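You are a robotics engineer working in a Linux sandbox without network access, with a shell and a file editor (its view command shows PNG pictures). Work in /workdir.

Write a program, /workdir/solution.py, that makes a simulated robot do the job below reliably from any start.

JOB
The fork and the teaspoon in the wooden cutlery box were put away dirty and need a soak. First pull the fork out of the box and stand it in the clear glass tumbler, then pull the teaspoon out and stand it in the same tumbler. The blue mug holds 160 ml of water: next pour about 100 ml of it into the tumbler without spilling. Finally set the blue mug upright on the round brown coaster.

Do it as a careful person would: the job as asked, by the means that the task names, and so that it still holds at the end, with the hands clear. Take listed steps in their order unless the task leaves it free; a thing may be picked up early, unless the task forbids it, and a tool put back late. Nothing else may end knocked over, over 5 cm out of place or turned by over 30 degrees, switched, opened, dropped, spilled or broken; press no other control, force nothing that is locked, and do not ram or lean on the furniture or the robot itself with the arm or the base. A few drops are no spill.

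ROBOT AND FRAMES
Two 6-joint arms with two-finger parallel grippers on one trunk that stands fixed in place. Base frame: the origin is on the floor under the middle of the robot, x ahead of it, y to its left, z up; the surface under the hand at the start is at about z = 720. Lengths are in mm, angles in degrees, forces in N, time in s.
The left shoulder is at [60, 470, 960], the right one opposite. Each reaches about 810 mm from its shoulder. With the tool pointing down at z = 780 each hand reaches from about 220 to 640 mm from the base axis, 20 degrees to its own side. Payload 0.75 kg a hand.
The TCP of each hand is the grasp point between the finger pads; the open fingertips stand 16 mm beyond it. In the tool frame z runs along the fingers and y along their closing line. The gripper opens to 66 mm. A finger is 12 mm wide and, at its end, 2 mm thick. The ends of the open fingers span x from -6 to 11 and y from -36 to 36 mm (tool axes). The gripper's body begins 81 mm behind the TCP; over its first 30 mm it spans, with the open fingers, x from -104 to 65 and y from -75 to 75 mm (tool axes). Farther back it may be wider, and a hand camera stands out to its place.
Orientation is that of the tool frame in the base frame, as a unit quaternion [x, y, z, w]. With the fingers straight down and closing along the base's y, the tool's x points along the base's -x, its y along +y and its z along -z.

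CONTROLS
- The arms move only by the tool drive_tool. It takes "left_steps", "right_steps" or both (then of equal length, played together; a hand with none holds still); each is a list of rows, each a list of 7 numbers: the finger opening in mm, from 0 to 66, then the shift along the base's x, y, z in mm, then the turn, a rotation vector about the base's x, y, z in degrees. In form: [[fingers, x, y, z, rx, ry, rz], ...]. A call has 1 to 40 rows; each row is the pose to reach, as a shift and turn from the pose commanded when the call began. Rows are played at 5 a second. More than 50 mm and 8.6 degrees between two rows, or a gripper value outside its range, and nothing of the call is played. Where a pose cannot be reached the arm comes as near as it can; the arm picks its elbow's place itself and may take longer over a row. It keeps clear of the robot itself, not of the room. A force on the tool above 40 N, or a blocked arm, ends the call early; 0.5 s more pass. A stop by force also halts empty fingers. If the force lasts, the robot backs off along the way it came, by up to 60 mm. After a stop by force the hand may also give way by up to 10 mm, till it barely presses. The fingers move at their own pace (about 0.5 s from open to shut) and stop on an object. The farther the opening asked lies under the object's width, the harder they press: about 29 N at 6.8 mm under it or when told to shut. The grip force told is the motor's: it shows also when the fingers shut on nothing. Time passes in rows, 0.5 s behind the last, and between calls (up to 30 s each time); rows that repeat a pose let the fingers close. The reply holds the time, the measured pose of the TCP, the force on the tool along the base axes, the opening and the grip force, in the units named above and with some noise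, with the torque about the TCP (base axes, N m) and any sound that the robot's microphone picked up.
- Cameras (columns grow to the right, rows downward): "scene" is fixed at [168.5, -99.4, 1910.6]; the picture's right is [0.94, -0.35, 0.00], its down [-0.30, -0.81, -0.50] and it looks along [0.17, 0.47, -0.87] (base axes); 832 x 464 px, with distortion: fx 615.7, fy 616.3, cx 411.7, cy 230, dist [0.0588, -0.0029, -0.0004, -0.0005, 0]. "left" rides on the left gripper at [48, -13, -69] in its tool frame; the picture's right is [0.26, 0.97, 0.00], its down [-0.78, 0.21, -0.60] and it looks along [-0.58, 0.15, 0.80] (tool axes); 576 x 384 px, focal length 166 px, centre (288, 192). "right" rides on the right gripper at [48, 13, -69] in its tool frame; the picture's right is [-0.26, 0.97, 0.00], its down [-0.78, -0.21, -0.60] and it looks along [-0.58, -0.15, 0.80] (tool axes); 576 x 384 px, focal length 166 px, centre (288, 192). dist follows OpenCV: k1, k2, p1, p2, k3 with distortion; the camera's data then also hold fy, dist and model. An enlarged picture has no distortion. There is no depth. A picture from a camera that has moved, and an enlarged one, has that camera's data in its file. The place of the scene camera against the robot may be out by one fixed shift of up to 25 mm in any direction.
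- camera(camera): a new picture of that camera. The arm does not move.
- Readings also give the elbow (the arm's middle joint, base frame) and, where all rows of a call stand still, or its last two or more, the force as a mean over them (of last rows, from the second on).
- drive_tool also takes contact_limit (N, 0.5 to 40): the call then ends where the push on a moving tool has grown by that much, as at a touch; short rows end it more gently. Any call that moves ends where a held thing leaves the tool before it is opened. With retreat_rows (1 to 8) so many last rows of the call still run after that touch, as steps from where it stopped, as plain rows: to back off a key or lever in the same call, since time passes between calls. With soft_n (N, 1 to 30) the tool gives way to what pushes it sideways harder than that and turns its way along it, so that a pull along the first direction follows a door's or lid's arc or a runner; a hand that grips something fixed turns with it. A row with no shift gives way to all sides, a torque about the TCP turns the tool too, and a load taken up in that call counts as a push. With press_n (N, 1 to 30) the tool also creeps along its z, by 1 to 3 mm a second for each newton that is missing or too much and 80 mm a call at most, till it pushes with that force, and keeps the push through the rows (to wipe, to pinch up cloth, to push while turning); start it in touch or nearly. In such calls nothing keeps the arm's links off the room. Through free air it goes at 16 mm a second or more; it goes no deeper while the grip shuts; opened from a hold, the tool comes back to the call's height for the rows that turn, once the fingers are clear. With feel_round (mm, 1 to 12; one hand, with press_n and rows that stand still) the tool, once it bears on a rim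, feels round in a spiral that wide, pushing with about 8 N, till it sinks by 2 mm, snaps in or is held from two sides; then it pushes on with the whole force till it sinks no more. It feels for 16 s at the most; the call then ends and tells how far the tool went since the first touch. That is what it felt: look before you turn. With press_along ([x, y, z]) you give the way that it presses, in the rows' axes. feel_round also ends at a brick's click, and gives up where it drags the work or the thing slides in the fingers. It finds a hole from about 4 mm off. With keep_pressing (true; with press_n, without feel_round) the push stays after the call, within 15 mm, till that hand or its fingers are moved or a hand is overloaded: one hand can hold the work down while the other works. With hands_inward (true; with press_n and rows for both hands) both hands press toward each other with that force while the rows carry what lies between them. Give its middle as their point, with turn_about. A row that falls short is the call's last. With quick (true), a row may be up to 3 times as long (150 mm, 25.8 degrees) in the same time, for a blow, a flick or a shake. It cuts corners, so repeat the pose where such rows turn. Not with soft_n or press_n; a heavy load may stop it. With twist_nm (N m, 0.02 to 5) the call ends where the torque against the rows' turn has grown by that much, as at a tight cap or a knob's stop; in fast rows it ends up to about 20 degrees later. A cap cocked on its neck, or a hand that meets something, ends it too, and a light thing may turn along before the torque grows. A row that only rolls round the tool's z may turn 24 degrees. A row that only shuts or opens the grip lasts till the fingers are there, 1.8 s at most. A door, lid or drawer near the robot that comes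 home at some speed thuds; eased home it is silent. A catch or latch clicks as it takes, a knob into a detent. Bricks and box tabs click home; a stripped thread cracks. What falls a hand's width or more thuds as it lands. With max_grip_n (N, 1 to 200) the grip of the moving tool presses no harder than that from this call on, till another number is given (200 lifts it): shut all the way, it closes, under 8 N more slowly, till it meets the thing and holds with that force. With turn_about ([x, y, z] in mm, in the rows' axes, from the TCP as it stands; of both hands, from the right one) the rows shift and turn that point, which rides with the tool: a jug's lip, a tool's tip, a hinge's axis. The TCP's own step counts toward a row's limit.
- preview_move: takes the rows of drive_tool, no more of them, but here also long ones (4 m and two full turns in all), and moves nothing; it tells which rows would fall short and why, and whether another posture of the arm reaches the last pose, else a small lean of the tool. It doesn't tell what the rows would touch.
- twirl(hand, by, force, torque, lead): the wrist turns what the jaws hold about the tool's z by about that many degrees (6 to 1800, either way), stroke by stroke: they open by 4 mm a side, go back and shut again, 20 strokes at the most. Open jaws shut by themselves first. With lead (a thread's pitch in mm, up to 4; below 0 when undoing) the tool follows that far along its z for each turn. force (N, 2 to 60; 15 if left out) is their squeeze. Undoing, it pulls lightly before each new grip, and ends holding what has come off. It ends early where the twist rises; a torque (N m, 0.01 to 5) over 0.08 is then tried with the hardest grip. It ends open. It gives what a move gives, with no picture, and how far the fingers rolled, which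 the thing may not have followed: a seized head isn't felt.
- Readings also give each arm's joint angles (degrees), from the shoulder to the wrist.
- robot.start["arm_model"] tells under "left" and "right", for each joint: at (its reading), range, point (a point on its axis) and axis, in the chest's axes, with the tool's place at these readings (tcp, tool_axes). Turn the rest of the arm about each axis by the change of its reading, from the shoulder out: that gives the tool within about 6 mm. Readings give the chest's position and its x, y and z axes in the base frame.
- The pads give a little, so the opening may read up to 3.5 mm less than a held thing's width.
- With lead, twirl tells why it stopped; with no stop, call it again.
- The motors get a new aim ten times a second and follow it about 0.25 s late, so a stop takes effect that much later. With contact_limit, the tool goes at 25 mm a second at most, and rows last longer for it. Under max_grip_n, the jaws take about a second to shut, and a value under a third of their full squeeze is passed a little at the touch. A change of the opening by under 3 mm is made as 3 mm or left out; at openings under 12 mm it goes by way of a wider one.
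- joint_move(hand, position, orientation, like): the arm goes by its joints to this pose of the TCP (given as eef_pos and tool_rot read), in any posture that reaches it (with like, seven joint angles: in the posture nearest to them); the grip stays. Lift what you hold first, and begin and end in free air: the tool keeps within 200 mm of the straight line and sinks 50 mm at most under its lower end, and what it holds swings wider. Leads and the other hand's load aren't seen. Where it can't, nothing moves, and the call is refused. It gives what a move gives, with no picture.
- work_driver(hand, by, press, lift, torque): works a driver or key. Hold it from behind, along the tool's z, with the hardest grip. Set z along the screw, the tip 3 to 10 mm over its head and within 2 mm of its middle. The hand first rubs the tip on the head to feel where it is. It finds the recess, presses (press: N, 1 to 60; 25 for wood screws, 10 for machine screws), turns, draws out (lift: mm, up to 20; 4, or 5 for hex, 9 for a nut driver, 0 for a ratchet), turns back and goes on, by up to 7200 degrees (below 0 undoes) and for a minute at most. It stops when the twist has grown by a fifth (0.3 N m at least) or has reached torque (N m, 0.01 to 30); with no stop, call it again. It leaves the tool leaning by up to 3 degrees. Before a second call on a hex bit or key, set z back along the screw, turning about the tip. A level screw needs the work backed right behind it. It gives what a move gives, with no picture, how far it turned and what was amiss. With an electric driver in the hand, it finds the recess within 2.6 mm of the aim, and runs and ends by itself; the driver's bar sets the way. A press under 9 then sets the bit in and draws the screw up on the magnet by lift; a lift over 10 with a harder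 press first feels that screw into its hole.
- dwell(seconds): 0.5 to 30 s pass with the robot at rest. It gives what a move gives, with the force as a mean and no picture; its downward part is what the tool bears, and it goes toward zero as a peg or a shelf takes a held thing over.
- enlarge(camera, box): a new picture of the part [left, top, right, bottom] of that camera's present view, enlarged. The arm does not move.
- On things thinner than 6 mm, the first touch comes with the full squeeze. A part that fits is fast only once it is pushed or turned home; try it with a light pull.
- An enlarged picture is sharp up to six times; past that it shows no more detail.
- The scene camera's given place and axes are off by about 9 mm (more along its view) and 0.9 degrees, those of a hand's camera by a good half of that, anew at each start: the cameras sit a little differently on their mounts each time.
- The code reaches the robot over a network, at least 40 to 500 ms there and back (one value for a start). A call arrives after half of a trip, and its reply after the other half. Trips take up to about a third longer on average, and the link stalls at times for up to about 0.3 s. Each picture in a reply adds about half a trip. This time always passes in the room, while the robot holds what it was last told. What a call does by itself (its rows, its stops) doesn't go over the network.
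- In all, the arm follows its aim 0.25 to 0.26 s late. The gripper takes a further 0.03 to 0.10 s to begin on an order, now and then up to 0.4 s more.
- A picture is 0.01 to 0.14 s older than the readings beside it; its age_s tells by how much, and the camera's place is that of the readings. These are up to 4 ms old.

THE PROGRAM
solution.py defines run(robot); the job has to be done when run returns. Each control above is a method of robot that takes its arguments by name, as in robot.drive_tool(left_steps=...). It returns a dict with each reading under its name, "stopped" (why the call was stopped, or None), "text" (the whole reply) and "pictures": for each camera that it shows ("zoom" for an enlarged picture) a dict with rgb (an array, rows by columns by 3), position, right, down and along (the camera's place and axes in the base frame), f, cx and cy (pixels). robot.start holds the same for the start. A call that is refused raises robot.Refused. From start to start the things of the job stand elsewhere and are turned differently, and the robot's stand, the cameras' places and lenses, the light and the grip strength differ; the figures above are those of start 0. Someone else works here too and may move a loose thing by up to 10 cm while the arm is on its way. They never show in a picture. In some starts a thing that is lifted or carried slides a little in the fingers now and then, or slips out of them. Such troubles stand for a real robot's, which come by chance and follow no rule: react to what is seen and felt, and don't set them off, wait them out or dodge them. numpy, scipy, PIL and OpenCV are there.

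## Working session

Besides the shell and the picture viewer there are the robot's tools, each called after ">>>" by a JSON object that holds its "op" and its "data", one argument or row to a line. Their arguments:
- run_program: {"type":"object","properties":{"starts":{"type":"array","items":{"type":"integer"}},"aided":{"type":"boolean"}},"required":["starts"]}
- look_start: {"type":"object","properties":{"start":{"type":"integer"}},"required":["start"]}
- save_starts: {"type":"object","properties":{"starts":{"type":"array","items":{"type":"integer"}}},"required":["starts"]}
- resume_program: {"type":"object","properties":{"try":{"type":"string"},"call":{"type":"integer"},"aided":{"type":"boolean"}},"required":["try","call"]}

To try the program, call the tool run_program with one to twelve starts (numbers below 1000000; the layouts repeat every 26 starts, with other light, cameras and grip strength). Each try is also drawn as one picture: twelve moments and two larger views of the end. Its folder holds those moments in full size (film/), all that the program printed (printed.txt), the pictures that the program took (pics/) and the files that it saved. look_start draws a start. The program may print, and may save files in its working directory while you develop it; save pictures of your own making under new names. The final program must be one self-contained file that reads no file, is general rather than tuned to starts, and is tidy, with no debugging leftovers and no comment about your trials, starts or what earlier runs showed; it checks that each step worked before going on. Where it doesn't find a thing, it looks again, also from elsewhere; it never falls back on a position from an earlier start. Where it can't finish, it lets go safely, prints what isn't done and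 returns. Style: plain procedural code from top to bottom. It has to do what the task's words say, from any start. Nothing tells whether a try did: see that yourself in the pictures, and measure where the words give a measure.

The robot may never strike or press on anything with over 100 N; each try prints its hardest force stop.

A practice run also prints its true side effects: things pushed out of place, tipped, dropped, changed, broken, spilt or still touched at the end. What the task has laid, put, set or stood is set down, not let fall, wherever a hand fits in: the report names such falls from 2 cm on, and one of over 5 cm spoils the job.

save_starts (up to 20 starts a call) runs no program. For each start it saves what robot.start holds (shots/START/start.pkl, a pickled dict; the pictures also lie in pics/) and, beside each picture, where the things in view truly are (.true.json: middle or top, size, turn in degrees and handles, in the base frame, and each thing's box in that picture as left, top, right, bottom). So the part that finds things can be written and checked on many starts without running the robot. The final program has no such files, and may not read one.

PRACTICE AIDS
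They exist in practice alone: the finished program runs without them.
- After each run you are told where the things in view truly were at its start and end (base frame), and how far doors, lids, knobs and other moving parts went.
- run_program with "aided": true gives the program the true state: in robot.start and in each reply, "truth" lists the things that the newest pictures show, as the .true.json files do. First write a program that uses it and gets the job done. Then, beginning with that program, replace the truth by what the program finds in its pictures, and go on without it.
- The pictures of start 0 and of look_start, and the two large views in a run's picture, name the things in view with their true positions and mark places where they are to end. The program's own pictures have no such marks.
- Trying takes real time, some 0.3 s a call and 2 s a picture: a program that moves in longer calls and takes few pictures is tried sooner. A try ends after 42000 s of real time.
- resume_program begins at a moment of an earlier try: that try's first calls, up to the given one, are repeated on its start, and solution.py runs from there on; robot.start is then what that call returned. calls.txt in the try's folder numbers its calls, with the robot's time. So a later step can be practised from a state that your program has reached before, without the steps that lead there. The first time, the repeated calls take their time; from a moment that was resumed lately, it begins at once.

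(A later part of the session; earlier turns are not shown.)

```bash
cd /workdir && cat src/c_plan.py
```

```text
# ---------------------------------------------------------------- shapes of the things

# Cutlery as it leans toward +y, from its foot to its top: y, z and half width, measured from where it is gripped.
PROFILES = {
    "fork": np.array([(-114.8, -137, 5), (-92.8, -105, 5.3), (-75.8, -86, 4.8), (-59.8, -67, 3.8), (-48.8, -51, 2.8),
                      (-42.8, -45, 4.3), (-33.8, -38, 8.8), (-23.8, -33, 12), (-15.8, -29, 12.3), (-8.8, -23, 11.2),
                      (-3.8, -15, 10.3), (-0.2, -1, 10), (2.6, 17, 10)]),
    "teaspoon": np.array([(-76, -108, 3), (-68, -101, 12), (-59, -89, 14), (-52, -73, 9), (-47, -59, 2.2),
                          (-30, -39, 2.5), (-18, -23, 3.8), (-9, -12, 4.2), (-1, -1.5, 4.6), (5, 10, 4.8)]),
}
# Slope of each piece where it is gripped, and how much less it is where fingers that lie along it end.
SLOPES = {"fork": (78.0, 6.0), "teaspoon": (57.0, 0.0)}
IN_BOX = {"fork": (-24, 80.4, 143), "teaspoon": (24, 47, 111)}
GRIP_ROLL = {"fork": 10.0, "teaspoon": 30.0}
STAND_ROLLS = {"fork": [0, 30, 150, 180, -150, -30], "teaspoon": [0, 35, 70, 135, 180, -135, -70, -35]}
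CUTLERY_OPENING = 42
HEADINGS = np.arange(0, 360, 10.0)

MUG_HEIGHT, MUG_BORE, MUG_FLOOR = 95.0, 34.6, 6.5
TUMBLER_HEIGHT, TUMBLER_FLOOR, COASTER_HEIGHT = 92.0, 11.0, 6.0
# The mug's tilts where it arrives high over the tumbler and where it waits to pour, and its lip's place past the axis.
HIGH_TILT, READY_TILT, LIP_AHEAD = 30.0, 44.0, -4.0
# From place to place on the table the mug is carried this low.
CARRY_HEIGHT = 28.0

# Radius and height of each thing's top.
TOPS = {"box": (52, 95), "tumbler": (38.5, 91), "mug": (37.5, 94), "coaster": (50, 4),
        "kettle": (57, 217), "jar": (33, 164)}
# Room taken by each thing: middle x and y, half length and width, rounding radius, bottom, top.
BULK = {
    "box": [(0, 0, 50, 42, 0, 0, 95)],
    "wall": [(165, 0, 100, 1500, 0, 0, 900)],
    "tumbler": [(0, 0, 0, 0, 40, 0, 92)],
    "mug": [(0, 0, 0, 0, 39, 0, 95), (58, 0, 12, 0, 7, 10, 88)],
    "coaster": [(0, 0, 0, 0, 50, 0, 6)],
    "kettle": [(0, 0, 0, 0, 92, 0, 130), (0, 0, 0, 0, 80, 0, 222), (0, 0, 0, 0, 30, 0, 242)],
    "jar": [(0, 0, 0, 0, 42, 0, 168)],
    "arms": [(60, 470, 0, 0, 105, 0, 300), (60, -470, 0, 0, 105, 0, 300)],
    "uncharted": [(0, 0, 2000, 2000, 0, 0, 225)],
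    "far end": [(0, 1105, 2000, 1000, 0, 0, 225)],
    "table": [(0, 0, 2000, 2000, 0, -100, 0)],
    "stand": [(-125, 0, 300, 600, 10, 0, 121)],
}

# The poses of the things, the vessel that each piece of cutlery is in, the poses through which each thing was
# last lifted, and the millilitres of water.
world, inside, lifted, water = {}, {}, {}, {}


def spine(name, count=14):
    """Points along a piece of cutlery, with its half width."""
    profile = PROFILES[name]
    run = np.r_[0, np.cumsum(size(np.diff(profile[:, :2], axis=0)))]
    y, z, half = (np.interp(np.linspace(0, run[-1], count), run, column) for column in profile.T)
    return np.c_[np.zeros(count), y, z, half]


def balls_of(name):
    """Balls (x, y, z, radius) that fill a thing which is carried."""
    if name in PROFILES:
        return spine(name)
    wall = [np.c_[ring(28, z, count=10)[:, 0], np.full(9, 12.0)] for z in (11, 84)]
    return np.vstack(wall + [(0, 0, 39, 40), (0, 0, 58, 40), (58, 0, 24, 11), (67, 0, 50, 12), (58, 0, 76, 11)])


def finger_balls(opening):
    return np.array([(x, side * (opening / 2 + y), z, r) for side in (1, -1) for x, y, z, r in
                     ((4, 2, 11, 6), (4, 5, 0, 8), (4, 9, -14, 12), (4, 16, -30, 17), (4, 23, -52, 25))], float)


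def hand_balls(opening):
    rail = [(0, y, -96, 24) for y in (-54, -18, 18, 54)]
    rest_of_it = [(50, -13 * SIDE[rig["hand"]], -85, 24), (-68, 0, -115, 40), (0, 0, -135, 42), (0, 0, -190, 45)]
    return np.vstack([finger_balls(opening), rail, rest_of_it])


def carried(T, balls):
    """Balls moved by poses; the poses' and the balls' leading axes broadcast."""
    middles = balls[..., :3] @ back(axes(T)) + place(T)[..., None, :]
    return np.concatenate([middles, np.broadcast_to(balls[..., 3:], middles.shape[:-1] + (1,))], -1)


def gap(balls, ignoring=()):
    """The least distance from each set of balls to the known things; -1000 where one that can't yield is touched.

    The distance to the robot's stand counts threefold, since the arm adds a margin of its own there.
    """
    balls = balls.astype(np.float32)
    firm, loose = np.full((2,) + balls.shape[:-1], 100, np.float32)
    for name, T in world.items():
        if name in ignoring:
            continue
        if name in PROFILES:
            for ball in carried(T, spine(name)).astype(np.float32):
                loose = np.minimum(loose, size(balls[..., :3] - ball[:3]) - ball[3])
            continue
        x, y, z = np.moveaxis(placed(undo(T).astype(np.float32), balls[..., :3]), -1, 0)
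        for mx, my, half_x, half_y, radius, bottom, top in BULK[name]:
            beside = np.hypot(np.maximum(np.abs(x - mx) - half_x, 0), np.maximum(np.abs(y - my) - half_y, 0)) - radius
            over = np.maximum(z - top, bottom - z)
            away = np.where((beside > 0) & (over > 0), np.hypot(beside, over), np.maximum(beside, over))
            firm = np.minimum(firm, (away - balls[..., 3]) * (3 if name == "stand" else 1))
    return np.where(firm > 0, np.minimum(firm, loose - balls[..., 3]), -1000).min(-1)


def arm_balls(T, opening):
    elbow = forward(inverse(T))[1][..., None, :]
    wrist = (place(T) - axes(T)[..., 2] * HAND)[..., None, :]
    forearm = wrist + (elbow - wrist) * np.array([[0.17], [0.34], [0.51]])
    forearm = np.concatenate([forearm, np.full(forearm.shape[:-1] + (1,), 38.0)], -1)
    return np.concatenate([carried(T, hand_balls(opening)), forearm], -2)


def rate(paths, opening, load=None, arm_ignores=(), load_ignores=(), enough=35.0, laden=False):
    """How good each path of tool poses is: its clearance plus a bonus for staying off the joints' ends.

    Below zero, a path is out of reach or touches something. load holds the carried balls in the tool frame.
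    """
    q = joints_for(paths)
    room = np.minimum(q - LOWEST - laden * LADEN, HIGHEST - q).min((-1, -2))
    ok = (room > 0) & (np.abs(np.diff(q, axis=-2)).max((-1, -2), initial=0) < 45)
    clear = np.full(ok.shape, -1000.0)
    clear[ok] = gap(arm_balls(paths[ok], opening), arm_ignores).min(-1)
    if load is not None:
        loads = np.broadcast_to(load, ok.shape + load.shape[-2:])[ok][:, None]
        clear[ok] = np.minimum(clear[ok], gap(carried(paths[ok], loads), load_ignores).min(-1))
    merit = np.minimum(clear, enough) + np.minimum(room, 15) * np.minimum(clear / 10, 1)
    return np.where(clear > 0, merit, np.maximum(3 * clear, -1000))


def unhidden(points, balls):
    """Which points, given in the tool frame, lie in the hand camera's picture and behind none of the balls."""
    lens = eye(rig, rig["errors"], True)
    rays, middles = points - place(lens), balls[:, :3] - place(lens)
    x, y, z = np.moveaxis(rays @ axes(lens), -1, 0)
    along = unit(rays) @ middles.T
    nearest = np.clip(along, 0, size(rays)[..., None])
    missed = (middles**2).sum(1) - 2 * nearest * along + nearest**2 > balls[:, 3]**2
    return (np.abs(x) < 1.6 * z) & (np.abs(y) < 1.1 * z) & missed.all(-1)


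def load_balls():
    return carried(undo(rig["hold"]), balls_of(rig["held"])) if rig["held"] else None


def blinds():
    """The balls that hide a part of the hand camera's view."""
    return np.vstack([finger_balls(rig["opening"])] + ([load_balls()] if rig["held"] == "mug" else []))


def grid(*ranges):
    return [values.ravel() for values in np.meshgrid(*ranges, indexing="ij")]


def tilt_of(T):
    return np.degrees(np.arccos(np.clip(T[..., 2, 2], -1, 1)))


def levelled(T, most):
    """The same poses with their z turned up to within so many degrees of upright."""
    lean = np.cross(axes(T)[..., 2], Z)
    angle = np.maximum(tilt_of(T) - most, 0)
    return pose(place(T), turn(lean * (angle / (size(lean) + 1e-12))[..., None]) @ axes(T))


# ---------------------------------------------------------------- plans

def cutlery_grasps(name):
    """Ways to take a piece from where it is: merits, the tool in the piece's frame, and paths in and out.

    Holds in which the hand's camera sees the piece count for more.
    """
    piece = world[name]
    steep, roll, flip, slant = grid(np.arange(0, 81, 8), np.linspace(-1, 1, 7) * GRIP_ROLL[name], [0, 180], [1, -1])
    frame = spin(X, SLOPES[name][0] - SLOPES[name][1] * np.sin(np.radians(steep))**2 - 90)
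    flat = pose([0, 0, 0], frame @ spin(Y, 180 - slant * (90 - steep)) @ spin(Z, flip)) @ pose([-4, 0, -3])
    grasps = piece @ pose([0, 0, 0], turn(frame[..., 2] * roll[:, None])) @ flat
    foot = pose(placed(piece, spine(name)[0, :3]))
    free = pose(place(foot) + axes(piece) @ [0, 14, 118], spin(axes(world["box"])[:, 1], -18))
    way_in = between(grasps @ pose([0, 0, -60]), grasps, 4)
    way_out = between(foot, free, 6) @ undo(foot) @ grasps[:, None]
    paths = np.concatenate([way_in, way_out[:, 1:]], 1)
    seen = unhidden(placed(undo(flat), spine(name)[:, :3]), finger_balls(3)).mean(-1)
    merit = rate(paths, CUTLERY_OPENING, arm_ignores=[name], enough=12) * (1 + 4 * np.minimum(seen, 0.4))
    return merit + 20 * seen - 14 * np.abs(roll / GRIP_ROLL[name])**2, flat, paths


def leaning(name, toward, roll, lean, foot):
    """Poses of a piece that leans in the tumbler toward a bearing, its foot given along and across that bearing."""
    points = spine(name, 60)[:, :3]
    chord = points[np.argmax(size(points - points[0]) > 95)] - points[0]
    R = spin(Z, toward - 90) @ spin(X, -lean) @ spin(Z, roll) @ spin(X, np.degrees(np.arctan2(chord[1], chord[2])))
    return pose(place(world["tumbler"]) + rotated(spin(Z, toward), foot) - rotated(R, points[0]), R)


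def stands(name):
    """Ways for a piece to go into the tumbler, as its poses from above the rim down to the floor, and their merits.

    A good way leaves the piece clear of the moves that are still to come, even if it slides some way round the rim.
    """
    toward, roll = grid(np.arange(0, 360, 15), STAND_ROLLS[name])
    ways = between(leaning(name, toward, roll, 29, [3, 0, TUMBLER_HEIGHT + 32]),
                   leaning(name, toward, roll, 29, [-16, 0, TUMBLER_FLOOR + 3]), 5)
    resting = carried(leaning(name, toward, roll, 40, [-29, 0, TUMBLER_FLOOR + 2]), spine(name)[7::2])

    def spare(balls):
        balls = balls.reshape(-1, 4)
        room = (size(resting[:, :, None, :3] - balls[:, :3]) - balls[:, 3] - resting[:, :, None, 3]).min((1, 2))
        room = np.minimum(room, 30) + np.minimum(room, 12)
        return np.average([np.roll(room, astray * len(STAND_ROLLS[name])) for astray in range(-2, 3)], 0, [1, 2, 2, 2, 1])

    merit, plans = -7 * np.abs(np.sin(np.radians(roll))), mug_plans()
    if plans:
        merit += np.max([1.5 * spare(swept) + 0.5 * (worth - plans[0][0]) for worth, _, swept in plans], 0)
    if name == "fork" and inside.get("teaspoon") == "box":
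        worth, _, paths = cutlery_grasps("teaspoon")
        merit += spare(arm_balls(paths[worth.argmax()], CUTLERY_OPENING))
    return ways, merit + 1.5 * np.minimum(gap(carried(ways, spine(name)), [name, "tumbler", "table"]).min(-1), 8)


def stand_merits(name, holds):
    """Merits of each hold with each way into the tumbler, and the tool's paths."""
    ways, worth = stands(name)
    paths = ways[None] @ holds[:, None, None]
    away = paths[:, :, -1:] @ pose([0, 0, -60])
    return worth + 1.5 * rate(np.concatenate([paths, away], 2), 36, arm_ignores=[name], enough=20), paths


def plan_piece(name):
    """The path into and out of the grasp that best suits taking a piece and standing it, and its hold."""
    merit, holds, paths = cutlery_grasps(name)
    top = np.argsort(-merit)[:20]
    total = merit[top] + stand_merits(name, holds[top])[0].max(1)
    best = top[total.argmax()]
    if total.max() < -300:
        raise Trouble("the %s cannot be reached" % name)
    return paths[best], holds[best]


def best_of(merits, paths, job):
    if merits.max() < -300:
        raise Trouble("there is no room to " + job)
    note("plan", job, merits.max().round())
    return paths[0, merits.argmax()], merits.argmax()


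def plan_stand():
    return best_of(*stand_merits(rig["held"], rig["hold"][None]), "stand the " + rig["held"])


def mug_holds():
    """Ways to pinch the mug's rim with its inside in the camera's view: the tool in the mug's frame, and a merit.

    Slanting fingers reach farther but span more of the rim, so they go less deep and hold less well.
    """
    around, slant, side = grid(np.r_[-140:-39:10, 40:141:10], [0, 10, 20, 28, 36], [1, -1])
    depth = np.interp(slant, [0, 10, 20, 36], [33, 28, 18, 11])
    pinch = pose(np.c_[35.3 - slant / 20, 0 * slant, MUG_HEIGHT - depth], facing(-90 * side))
    holds = spin_poses(around) @ pinch @ pose(np.outer(0.13 * slant - 3, X), spin(Y, slant))
    handle_lever = np.abs(np.sin(np.radians(around)))
    return holds, 16 * (side == SIDE[rig["hand"]]) - 0.6 * slant * handle_lever - 0.09 * slant**2


def pour_poses(hold, heading, tilt):
    """The mug's poses with its lip, opposite the fingers, over the tumbler and pointing along the heading."""
    lip = bearing(-place(hold @ pose([4, 0, 0])))
    heading, tilt, lip = np.broadcast_arrays(heading, tilt, lip)
    R = spin(Z, heading) @ spin(Y, tilt) @ spin(Z, -lip)
    steep = np.radians(np.maximum(tilt, READY_TILT))
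    height = np.maximum((11 + (LIP_AHEAD + 40) * np.cos(steep)) / np.sin(steep), 33) + 5 * np.maximum(READY_TILT - tilt, 0)
    spot = place(world["tumbler"]) + rotated(spin(Z, heading), LIP_AHEAD * X) + (TUMBLER_HEIGHT + height)[..., None] * Z
    return pose(spot - rotated(R, rotated(spin(Z, lip), [37, 0, MUG_HEIGHT])), R)


def pour_merits(holds):
    tilts = np.array([HIGH_TILT, READY_TILT, 56, 68, 78])
    paths = pour_poses(holds[:, None, None], HEADINGS[:, None], tilts) @ holds[:, None, None]
    load = carried(undo(holds), balls_of("mug"))[:, None]
    return rate(paths, 4, load, ["mug"], ["mug", "tumbler"], laden=True), paths


def on_coaster():
    return place(world["coaster"]) + COASTER_HEIGHT * Z


def reach_to(T, hand):
    return apart(T, pose(shoulder(hand)))


def nearer_hand(name):
    return min(SIDE, key=lambda hand: reach_to(world[name], hand))


def free_spot(hands):
    """A place on the table with room around it, where these hands can lift the mug."""
    across = [place(undo(world["wall"]) @ world[name])[1] for name in TOPS if name in world]
    x, y = grid(np.arange(-365, -100, 10.0), np.arange(min(across), max(across), 10.0))
    spots = world["wall"] @ pose(np.c_[x, y, 0 * x])
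    merit = np.minimum(gap(carried(spots, np.array([(0, 0, 0, 40.0)])), ["mug", "table"]), 80)
    for hand in hands:
        merit -= 0.6 * np.maximum(np.abs(reach_to(spots, hand) - 410) - 110, 0)
    return place(spots)[np.argmax(merit - 0.02 * apart(spots, world["tumbler"]))]


def setting_merits(holds, spot, laden=1.0):
    mugs = pose(spot, spin(Z, HEADINGS))
    paths = between(shifted(mugs, CARRY_HEIGHT * Z), mugs, 3) @ holds[:, None, None]
    paths = np.concatenate([paths, paths[:, :, -1:] @ pose([0, 0, -65])], 2)
    load = carried(undo(holds), balls_of("mug"))[:, None]
    return np.minimum(rate(paths[:, :, :3], 4, load, ["mug"], ["mug", "coaster", "table"], laden=laden),
                      rate(paths[:, :, 2:], 30, arm_ignores=["mug"])) * (0.88 + 0.12 * mugs[:, 0, 0]), paths


def taking_paths(holds):
    grasps = world["mug"] @ holds
    raised = shifted(grasps, CARRY_HEIGHT * Z)
    return np.concatenate([between(grasps @ pose([0, 0, -68]), grasps, 3), raised[..., None, :, :]], -3)


def mug_plans():
    """For each heading of the pour, best first: the merit, the best hold on the mug, and the balls that it sweeps."""
    holds, worth = mug_holds()
    taking = rate(taking_paths(holds), 44, arm_ignores=["mug"], laden=True)
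    top = np.argsort(-worth - 2 * taking)[:56]
    holds, worth, taking = holds[top], worth[top], taking[top]
    (pouring, pours), (setting, sets) = pour_merits(holds), setting_merits(holds, on_coaster(), 0.6)
    parts = np.broadcast_arrays(taking[:, None], pouring, np.maximum(setting.max(1), 18)[:, None])
    merit = np.sum(parts, 0) + np.min(parts, 0) + worth[:, None]
    plans = []
    for way, best in enumerate(merit.argmax(0)):
        if merit[best, way] > -300:
            down = sets[best, setting[best].argmax(), :4 * (setting[best].max() > 0)]
            swept = np.concatenate([taking_paths(holds[best]), pours[best, way], down])
            balls = np.concatenate([arm_balls(swept, 30), carried(swept @ undo(holds[best]), balls_of("mug"))], 1)
            plans.append((merit[best, way], holds[best], balls))
    return sorted(plans, key=lambda plan: -plan[0])


def plan_mug():
    plans = mug_plans()
    if not plans:
        raise Trouble("there is no way to take the mug and pour")
    return taking_paths(plans[0][1]), plans[0][1]


def plan_carry(spot):
    """A way to take the mug to a spot, pinching it on a side that doesn't face the uncharted things beyond it."""
    holds, worth = mug_holds()
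    beyond = (place(world["mug"] @ holds) - place(world["mug"])) @ unit(place(world["mug"]) - spot)
    merit = rate(taking_paths(holds), 44, arm_ignores=["mug"], laden=True) + setting_merits(holds, spot)[0].max(1)
    return best_of(merit + worth - 2 * np.maximum(beyond - 8, 0), taking_paths(holds)[None], "carry the mug")


def plan_pour():
    return best_of(*pour_merits(rig["hold"][None]), "pour")


def plan_setting(spot):
    merits, paths = setting_merits(rig["hold"][None], spot, 0.4)
    return best_of(merits - 0.05 * size(joints_for(paths[:, :, 0]) - joints()), paths, "set the mug down")
```

```bash
cd /workdir && cat src/d_find.py
```

```text
# ---------------------------------------------------------------- finding the things

def mug_outline(viewer):
    """The rim's near white-to-blue border, and its far outer edge, each with the bluer side on its right."""
    toward = bearing(viewer)
    return np.concatenate([ring(38.3, 94.6, toward - 105, toward + 105, 43),
                           ring(39.8, 93.4, toward + 270, toward + 90, 37)])


def tumbler_outline(viewer):
    return np.concatenate([ring(39.6, 91), ring(37.5, 91), ring(33.5, TUMBLER_FLOOR),
                           flanks(viewer, (36, 8), (39.3, 85))])


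def coaster_outline(viewer):
    return ring(50, 4, count=81)


def cutlery_outline(name, first=0):
    """An outline maker for a piece from one row of its profile up."""
    y, z, half = PROFILES[name].T
    parts = [dashes(np.c_[side * half, y, z][first:], 2.5) for side in (1, -1)]
    if name == "fork":
        parts += [dashes(np.c_[side * half / 3, y, z][8:], 2.5) for side in (1, -1)]
    return lambda viewer: np.concatenate(parts)


OUTLINES = {"box": box_outline, "tumbler": tumbler_outline, "mug": mug_outline, "coaster": coaster_outline}
GOOD_FIT = {"box": 0.42, "tumbler": 0.36, "mug": 0.4, "coaster": 0.42}


def likeness(pic, name, spots):
    """How much the picture looks like the thing standing at each of these poses, by edges and colours."""
    seen_from = (undo(eye(pic, rig["errors"])) @ spots).astype(np.float32)

    def colours(radius, height):
        return sample(tones(pic), pixels(pic, placed(seen_from, ring(radius, height, count=13)[:, 0])))

    def ramp(value, low, high):
        return np.clip((value - low) / (high - low), 0, 1)

    if name == "box":
        fits = agreement(pic, *strokes(pic, seen_from, box_outline(Z)[::2]), 1.5).mean(-1)
        inside = colours(27, 95)
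        return (fits + 0.1) * ramp(inside[..., 1].mean(1), 0.1, 0.25) * ramp(
            np.median(colours(100, 30)[..., 0], 1) - inside[..., 0].mean(1), 0.05, 0.45)
    radius, height = TOPS[name]
    fits = agreement(pic, *strokes(pic, seen_from, ring(radius, height, count=25)), 1.5).mean(-1) + 0.1
    inside, outside = colours(0.65 * radius, height), np.quantile(colours(1.45 * radius, height), 0.7, 1)
    blue = ramp(-inside[..., 1], 0.2, 0.45).mean(1)
    if name == "jar":
        return fits * blue**2
    if name == "kettle":
        return fits * ramp(inside[..., 0].mean(1), 4.4, 4.1) * ramp(np.abs(inside[..., 1]).mean(1), 0.3, 0.15)
    if name == "mug":
        wall = ramp(-colours(39, 60)[..., 1], 0.15, 0.4).mean(1)
        return fits * ramp(wall, 0, 0.25) * ramp(blue, 0.4, 0.1) * ramp(inside[..., 1].mean(1), 0.4, 0.25)
    redder = np.median(inside[..., 2], 1) - outside[:, 2]
    if name == "coaster":
        return fits * ramp(redder, 0.04, 0.16) * ramp(inside[..., 0].std(1), 0.3, 0.15)
    return fits * ramp(redder, 0.16, 0.06) * ramp(np.median(inside[..., 1], 1), 0.05, 0.25)


def candidates(pics, name, around, reach, slack=1):
    """The three likeliest poses of a thing within reach (x, y) of a pose, each with its likeness.

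    The pictures may disagree by slack steps of the search.
    """
    xs, ys = (np.arange(-half, half + 1, 6.0) for half in reach)
    x, y = grid(xs, ys)
    spots = shifted(around, np.c_[x, y, 0 * x])
    total, views = 0, 0
    for pic in pics:
        tops = placed(undo(true_pose(pic["joints"], rig["errors"])), place(spots) + TOPS[name][1] * Z)
        seen = unhidden(tops, blinds())
        one = np.float32(likeness(pic, name, spots) * seen).reshape(len(xs), -1)
        total += (0.2 * one + 0.8 * cv2.dilate(one, np.ones((2 * slack + 1,) * 2, np.uint8))).ravel() * seen
        views += seen
    vacant = gap(carried(spots, np.array([(0, 0, 50, 10.0)])), [name, "uncharted", *PROFILES]) > 0
    total *= vacant / np.maximum(views, (len(pics) + 1) // 2)
    found = []
    for _ in range(3):
        best = total.argmax()
        found.append((spots[best], total[best]))
        total[np.hypot(x - x[best], y - y[best]) < 60] = -1
    return found


def upright(T, height):
    """The pose stood upright about its point at this height."""
    return pose(placed(T, height * Z) - height * Z, spin(Z, bearing(T[:, 0])))


def handle_bearing(pic, mug):
    """The way the mug's handle points: where blue shows beside the body."""
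    ways = np.arange(0, 360, 3.0)
    points = placed(spin_poses(ways), np.array([(50, 0, 82), (62, 0, 78), (71, 0, 66), (73, 0, 52), (70, 0, 38),
                                                (61, 0, 26), (50, 0, 19.0)]))
    viewer = place(eye(pic, rig["errors"])) - place(mug)
    share = (np.linspace(0, MUG_HEIGHT, 12) - points[..., 2:]) / (viewer[2] - points[..., 2:])
    free = size(points[..., None, :2] + share[..., None] * (viewer - points)[..., None, :2]).min(-1) > 42
    blue = np.clip(-sample(tones(pic), project(pic, points + place(mug)))[..., 1], 0, 0.6)
    beside = np.minimum(np.roll(blue, 8, 0), np.roll(blue, -8, 0))
    votes = (free * (blue - beside - 0.15)).sum(1) / np.sqrt(free.sum(1) + 1)
    return ways[sum(np.roll(votes, step) for step in (-1, 0, 1)).argmax()]


def surround(name, T, margin):
    """Points that frame a thing in a picture."""
    half, top = {"box": (62, 150), "coaster": (50, 6), "mug": (52, 95)}.get(name, (42, 95))
    return placed(T, np.concatenate([ring(half + margin, z, count=9)[:, 0] for z in (0, top)]))


def in_view(outline_from, T, balls):
    """An outline maker that leaves out what the balls hide of a thing at T, all in the tool frame."""
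    def visible(viewer):
        pieces = outline_from(viewer)
        seen = unhidden(placed(T, pieces[:, 0]), balls)
        return pieces[seen] if seen.mean() > 0.12 else pieces
    return visible


def measure(name, guess, doubt=6.0, learn=False):
    """Fit a thing standing near the guess in a new close picture. Returns the picture, or None if it isn't there."""
    pic = close_view(surround(name, guess, 20 + 1.2 * doubt))
    height, tilt = (0.3, 0.1) if learn else (2.0, 0.6)
    spread = [doubt, doubt, height, tilt, tilt, min(doubt, 10) / 1.5 if name == "box" else 0.01] if doubt else None
    outline = in_view(OUTLINES[name], undo(tool()) @ guess, blinds())
    T, score = fit([marked_blue(pic) if name == "mug" else pic], outline, guess, spread,
                   tries=12000 if name == "box" else 4000, learn_above=GOOD_FIT[name] + 0.05 if learn else None)
    note("measure", name, T, score, pic, guess)
    if score < GOOD_FIT[name]:
        return None
    T = upright(T, TOPS[name][1])
    world.update({piece: T @ undo(world[name]) @ world[piece] for piece in inside if inside[piece] == name})
    world[name] = T
    return pic


def still_there(name):
    """Measure a thing again from where the hand is. False only where it should be in view and is not."""
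    seen = unhidden(placed(undo(tool()) @ world[name], ring(*TOPS[name])[:, 0]), blinds())
    note("seen", name, seen.mean())
    return seen.mean() < (0.3 if name == "tumbler" else 0.45) or measure(name, world[name], 4) is not None


def coaster_under_mug(pic):
    """Whether a picture shows the coaster's brown edge around the near side of the mug's foot. Records where."""
    foot = shifted(world["mug"], -COASTER_HEIGHT * Z)
    toward = bearing(place(undo(foot) @ eye(pic, rig["errors"])))
    within, edge, beyond = (ring(radius, 4, toward - 95, toward + 95, 51) for radius in (45, 50, 60))
    T = fit([pic], lambda viewer: edge, foot, [5, 5, 2, 0.6, 0.6, 0.01], tries=4000)[0]
    redness = [np.median(sample(tones(pic), project(pic, placed(T, arc[:, 0])))[:, 2]) for arc in (within, beyond)]
    note("off", apart(T, foot), redness[0] - redness[1])
    if redness[0] < redness[1] + 0.06:
        return False
    world["coaster"] = upright(T, 4)
    return True


def without(pic, names):
    """A copy of a picture that lacks the edges of these pieces of cutlery, or of the tumbler's rim."""
    pic = {key: value for key, value in pic.items() if key != "edges"}
    for name in names:
        if name in PROFILES:
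            y, z, half = PROFILES[name].T
            border = np.r_[np.c_[half, y, z], np.c_[-half, y, z][::-1]]
        else:
            border = np.r_[ring(39.6, 91), ring(37.5, 91, 360, 0)].reshape(-1, 3)
        border = [project(pic, placed(world[name], border)).round().astype(np.int32)]
        cv2.polylines(cv2.fillPoly(edges(pic, 0), border, 0), border, True, 0, 4)
    return pic


def standing_out(pic, name, seen_from, count):
    """The share of a piece's length along which its colour differs from what lies on both sides of it."""
    line = spine(name, count).astype(np.float32)
    across = np.stack([line[:, :3] + side * (line[:, 3:] + 3) * np.float32(X) for side in (0, 1, -1)])
    middle, left, right = np.moveaxis(sample(tones(pic), pixels(pic, placed(np.float32(seen_from), across))), -3, 0)
    return np.sqrt(np.clip(((middle - left) * (middle - right)).sum(-1) / 0.14**2, 0, 1)).mean(-1)


def find_piece(pics, name, poses):
    """Fit a piece near the likeliest of many poses. Returns its pose and a score from its edges and its colour."""
    pics = [without(pic, {"tumbler", *inside} - {name}) for pic in pics]
    outline, rough = cutlery_outline(name), 0
    for pic in pics:
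        rough += np.concatenate([
            agreement(pic, *strokes(pic, part, outline(Z)[::3]), 3.0).mean(-1) + 0.6 * standing_out(pic, name, part, 14)
            for part in np.array_split(undo(eye(pic, rig["errors"])) @ poses, 1 + len(poses) // 4000)])
    found = []
    for _ in range(5):
        best = poses[rough.argmax()]
        fits = [fit([pic], outline, best, [2.5, 2, 2, 2, 4, 4], tries=1800, blur=3.0, pivot=pose(spine(name)[7, :3]))
                for pic in pics]
        scores = [(score, standing_out(pic, name, undo(eye(pic, rig["errors"])) @ T, 40))
                  for pic, (T, score) in zip(pics, fits)]
        found.append((fits[np.sum(scores, 1).argmax()][0], np.mean(scores), fits, scores))
        rough[(size(place(poses) - place(best)) < 12) & (poses[:, :3, 0] @ best[:3, 0] > 0.5)] = -1
    T, score, fits, scores = max(found, key=lambda result: result[1])
    for pic, one, each in zip(pics, fits, scores):
        note("piece", name, one[0], np.mean(each), pic, T)
    return T, score


def note(*args):
    pass
```

```bash
cd /workdir && cat src/e_moves.py
```

```text
# ---------------------------------------------------------------- moving and looking

def take_on(name, hold, way_up):
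    """Record that a thing is in the fingers, with the tool at hold in its frame, and the tool's way up with it."""
    del world[name]
    inside.pop(name, None)
    lifted[name] = way_up @ undo(hold)
    rig.update(held=name, hold=hold)


def part_with_load():
    """Record that the held thing is out of the fingers, and where it left them."""
    world[rig["held"]] = tool() @ undo(rig["hold"])
    if rig["held"] == "mug":
        world["mug"] = upright(world["mug"], 0)
        world["mug"][2, 3] = min(world["mug"][2, 3], TABLE + COASTER_HEIGHT)
    rig.update(held=None, hold=None, weight=0.0)


def play(path, speed, spin_rate, weight=None):
    """Follow a path. In a stretched arm friction alone can read as a push, so there it goes on once, more slowly."""
    stopped = follow(path, speed, spin_rate, weight)
    if stopped and "force" in stopped and joints()[2] < 75:
        stopped = follow(path[size(path - joints()).argmin():], speed / 2, spin_rate / 2, weight)
    if stopped and "left the tool" in stopped and rig["held"]:
        part_with_load()
    if stopped:
        raise Trouble("a move ended early: " + stopped)


def grip(*openings):
    rig["opening"] = openings[-1]
    drive([[opening, 0, 0, 0, 0, 0, 0] for opening in openings + openings[-1:]])


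def pace():
    return (85.0, 20.0) if rig["held"] == "mug" else (120.0, 26.0)


def ways_to(goal):
    """Level and arched ways from here to a tool pose, each with its merit.

    A held mug neither tilts more nor hangs lower than at the ends, and stays low where there is room for it.
    """
    u = np.linspace(0, 1, 25)
    s = (u * u * (3 - 2 * u))[:, None]
    direct = true_pose(joints() * (1 - s) + joints_for(goal) * s, rig["errors"])
    beneath = ["table", "coaster"] if rig["held"] == "mug" else []
    if beneath:
        mugs = direct @ undo(rig["hold"])
        mugs[:, 2, 3] = np.interp(s[:, 0], [0, 1], mugs[[0, -1], 2, 3])
        direct = levelled(mugs, np.interp(s[:, 0], [0, 1], tilt_of(mugs[[0, -1]])) + 3) @ rig["hold"]
    rise, inward = grid([0, 30, 60, 100, 150, 210], [0, 50, 110, -60])
    home = unit((shoulder() - place(direct)) * [1, 1, 0])
    ways = shifted(direct, np.sin(np.pi * u)[:, None] * (rise[:, None, None] * Z + inward[:, None, None] * home))
    merits = rate(ways[:, 1:-1, None], rig["opening"], load_balls(), load_ignores=beneath, enough=45)
    low = bool(beneath) & (rise == 0) & (merits.min(1) > np.clip(merits[:, [0, -1]].min(1) - 3, 15, 32))
    jerky = np.abs(np.diff(joints_for(ways), axis=1)).max((1, 2)) > 28
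    return ways, merits.mean(1) + low * (25 - 0.2 * np.abs(inward)) - 1000 * jerky - 0.02 * np.hypot(rise, inward)


def travel(goal):
    ways, merits = ways_to(goal)
    if merits.max() < -60:
        raise Trouble("there is no free way for the arm")
    play(joints_for(ways[merits.argmax(), 1:]), *pace())


def slide(goal, speed=50.0, within=None):
    """Go straight to a tool pose, and creep after it until the tool is within so many millimetres."""
    play(joints_for(between(tool(), goal, 9)[1:]), speed, pace()[1])
    for _ in range(3 if within else 0):
        if size(place(tool()) - place(goal)) < within:
            break
        play(joints_for(goal)[None], 10.0, 4.0)
    note("slid", place(tool()) - place(goal)) if within else None


def vantage(name, T, avoid=(), near=None, slant=28, margin=15):
    """A tool pose with a free, slanting view of a thing, close to a posture and unlike those to avoid."""
    chance = np.random.default_rng(len(avoid))
    heading, pitch, roll, up, across, distance = chance.uniform(-1, 1, (6, 2500))
    middle = place(T) + 0.7 * TOPS[name][1] * Z
    if rig["held"] == "mug":
        R = spin(Z, 180 * heading) @ axes(rig["hold"])
    else:
        R = facing(bearing(middle - shoulder()) + 60 * heading, 28 + 34 * pitch, 105 * roll)
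    rays = rotated(R, unit(np.c_[0.3 * up - 0.08, across * (1.1 if rig["held"] else 0.4), np.ones(len(up))]))
    eyes = middle - rays * (310 + 80 * distance)[:, None]
    poses = pose(eyes - rotated(R, place(rig["lens"])), R)
    merit = rate(poses[:, None], rig["opening"], load_balls(), enough=45) * (poses[:, 2, 3] > TABLE + 235)
    poses, eyes, rays, distance, merit = (values[merit > 25] for values in (poses, eyes, rays, distance, merit))
    if not len(poses):
        raise Trouble("there is no place from which to see the " + name)
    points = placed(T, np.concatenate([ring(TOPS[name][0] + margin, z, count=9)[:, 0] for z in (3, TOPS[name][1])]))
    sight = points[:, None] + (eyes[:, None, None] - points[:, None]) * np.linspace(0.05, 0.8, 10)[:, None]
    seen = unhidden(placed(undo(poses), points), blinds()) & (
        gap(np.concatenate([sight, 0 * sight[..., :1]], -1), [name, "uncharted", *PROFILES]) > 0)
    askew = np.abs(np.degrees(np.arccos(-rays[:, 2])) - (40 if name == "box" else slant))
    q = joints_for(poses)
    merit = (0.5 * merit + 150 * seen.mean(1) - 0.8 * askew - 0.02 * askew**2 - 5 * distance
             - (0.45 if rig["held"] == "mug" else 0.15) * size(q - (joints() if near is None else joints_for(near))))
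    for other in avoid:
        merit += 0.6 * np.minimum(size(q - joints_for(other)), 85)
    for best in np.argsort(-merit)[:12]:
        if ways_to(poses[best])[1].max() > 0:
            break
    return poses[best]


def locate(name, guesses=None, doubt=6.0, near=None, learn=False):
    """Measure where a thing stands. Where it isn't at a guess, search wide pictures and look from elsewhere."""
    guesses, missed, used = guesses or [(world[name], 1.0)], [], []
    for _ in range(8):
        guess = max(guesses, key=lambda g: g[1] * 0.4**sum(size(place(g[0]) - m) < 25 for m in missed))[0]
        used.append(vantage(name, guess, used if missed and size(place(guess) - missed[-1]) < 25 else (), near))
        travel(used[-1])
        pic = measure(name, guess, doubt, learn)
        if pic is not None:
            if name == "mug" and not learn:
                world[name] = pose(place(world[name]), spin(Z, handle_bearing(pic, world[name])))
            return pic
        missed.append(place(guess))
        guesses += [found for found in candidates([wide_view()], name, guess, (132, 132)) if found[1] > 0.25]
        doubt = max(doubt, 10)
    raise Trouble("the %s was not found" % name)


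def calibrate_camera():
    """Find the hand camera's mount and colour cast from the grey fingers, which fill its picture's lower corners."""
    grip(OPEN)
    pic = wide_view()
    cast = np.roll(pic["rgb"], 110, 1)[-25:, :220].mean((0, 1)) / [1, 1.04, 1.08]
    rig.update({key: pic[key] for key in ("lens", "f", "cx", "cy")}, balance=cast.mean() / cast)
    fit([pic], finger_outline, np.eye(4), [0.3, 0.3, 0.3, 0.1, 0.1, 0.1], True, learn_above=0.5)


def survey():
    """Wide pictures of the table from above."""
    calibrate_camera()
    pics = []
    for inward, radius, pitch in ((-20, 290, -5), (10, 290, -8), (28, 270, 10), (48, 260, -10), (62, 270, -8),
                                  (70, 300, 10), (55, 380, -10)):
        heading = -SIDE[rig["hand"]] * inward
        T = pose(shoulder() * [1, 1, 0] + spin(Z, heading) @ [radius, 0, 1100], facing(heading, pitch))
        play(np.linspace(joints(), joints_for(T), 8)[1:], 170, 30)
        pics.append(wide_view())
    return pics


def guesses_in(pics, name, slack):
    middle = pose([430, 470 if rig["hand"] == "left" else -250, TABLE])
    return candidates(pics, name, middle, (264, 540), slack)


def calibrate_arm(name):
    """Learn the arm's errors from three more views of a thing that has just been measured."""
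    used, good = [tool()], 0
    for _ in range(5):
        used.append(vantage(name, world[name], used))
        travel(used[-1])
        good += measure(name, world[name], 0, learn=True) is not None
        if good == 3:
            rig["calibrated"] = True
            return
    raise Trouble("the views of the %s do not agree" % name)


def chart_table():
    """Choose the arm that has the things before it, calibrate it on the box, and find everything else."""
    world.clear()
    inside.clear()
    world.update(dict.fromkeys(("table", "stand", "arms", "uncharted"), pose(TABLE * Z)))
    for hand in ("left", "right"):
        take_hand(hand)
        park()
    for hand in ("right", "left", "right"):
        take_hand(hand)
        pics = survey()
        note("hand", [guesses_in(pics, name, 3)[0][1] for name in ("mug", "coaster", "box")], pics)
        if np.mean([guesses_in(pics, name, 3)[0][1] for name in ("mug", "coaster")]) > 0.4:
            break
        park()
    locate("box", guesses_in(pics, "box", 3), 18, learn=True)
    world["wall"] = world["box"]
    calibrate_arm("box")
    world["wall"] = world["box"]
    for name in PROFILES:
        world[name], inside[name] = world["box"] @ pose(IN_BOX[name]), "box"
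    for name in ("kettle", "jar", "mug", "tumbler", "coaster"):
        spot, likely = guesses_in(pics, name, 1)[0]
        note("likely", name, spot, likely)
        if likely > 0.44:
            world[name] = spot
    del world["uncharted"]
    for name in ("coaster", "mug", "tumbler"):
        locate(name, guesses_in(pics, name, 1), 10)
    world["far end"] = pose([0, max(world[name][1, 3] for name in TOPS if name in world), TABLE])


def shift_chart(by):
    world.update({name: shifted(T, by) for name, T in world.items() if name not in ("stand", "arms")})


def use_hand(hand):
    """Go on with this hand. The second one is calibrated on the mug, which also tells how its chart is offset."""
    if hand != rig["hand"]:
        park()
        before = resting[rig["hand"]] = dict(rig)
        take_hand(hand)
        rig.update(resting.get(hand, {}), readings=before["readings"])
        shift_chart(rig["offset"] - before["offset"])
    if not rig["calibrated"]:
        was, world["uncharted"] = world["mug"], world["table"]
        calibrate_camera()
        locate("mug", doubt=18, learn=True)
        calibrate_arm("mug")
        del world["uncharted"]
        if apart(world["mug"], was) < 60:
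            rig["offset"], world["mug"] = (place(world["mug"]) - place(was)) * [1, 1, 0], was
            shift_chart(rig["offset"])
```

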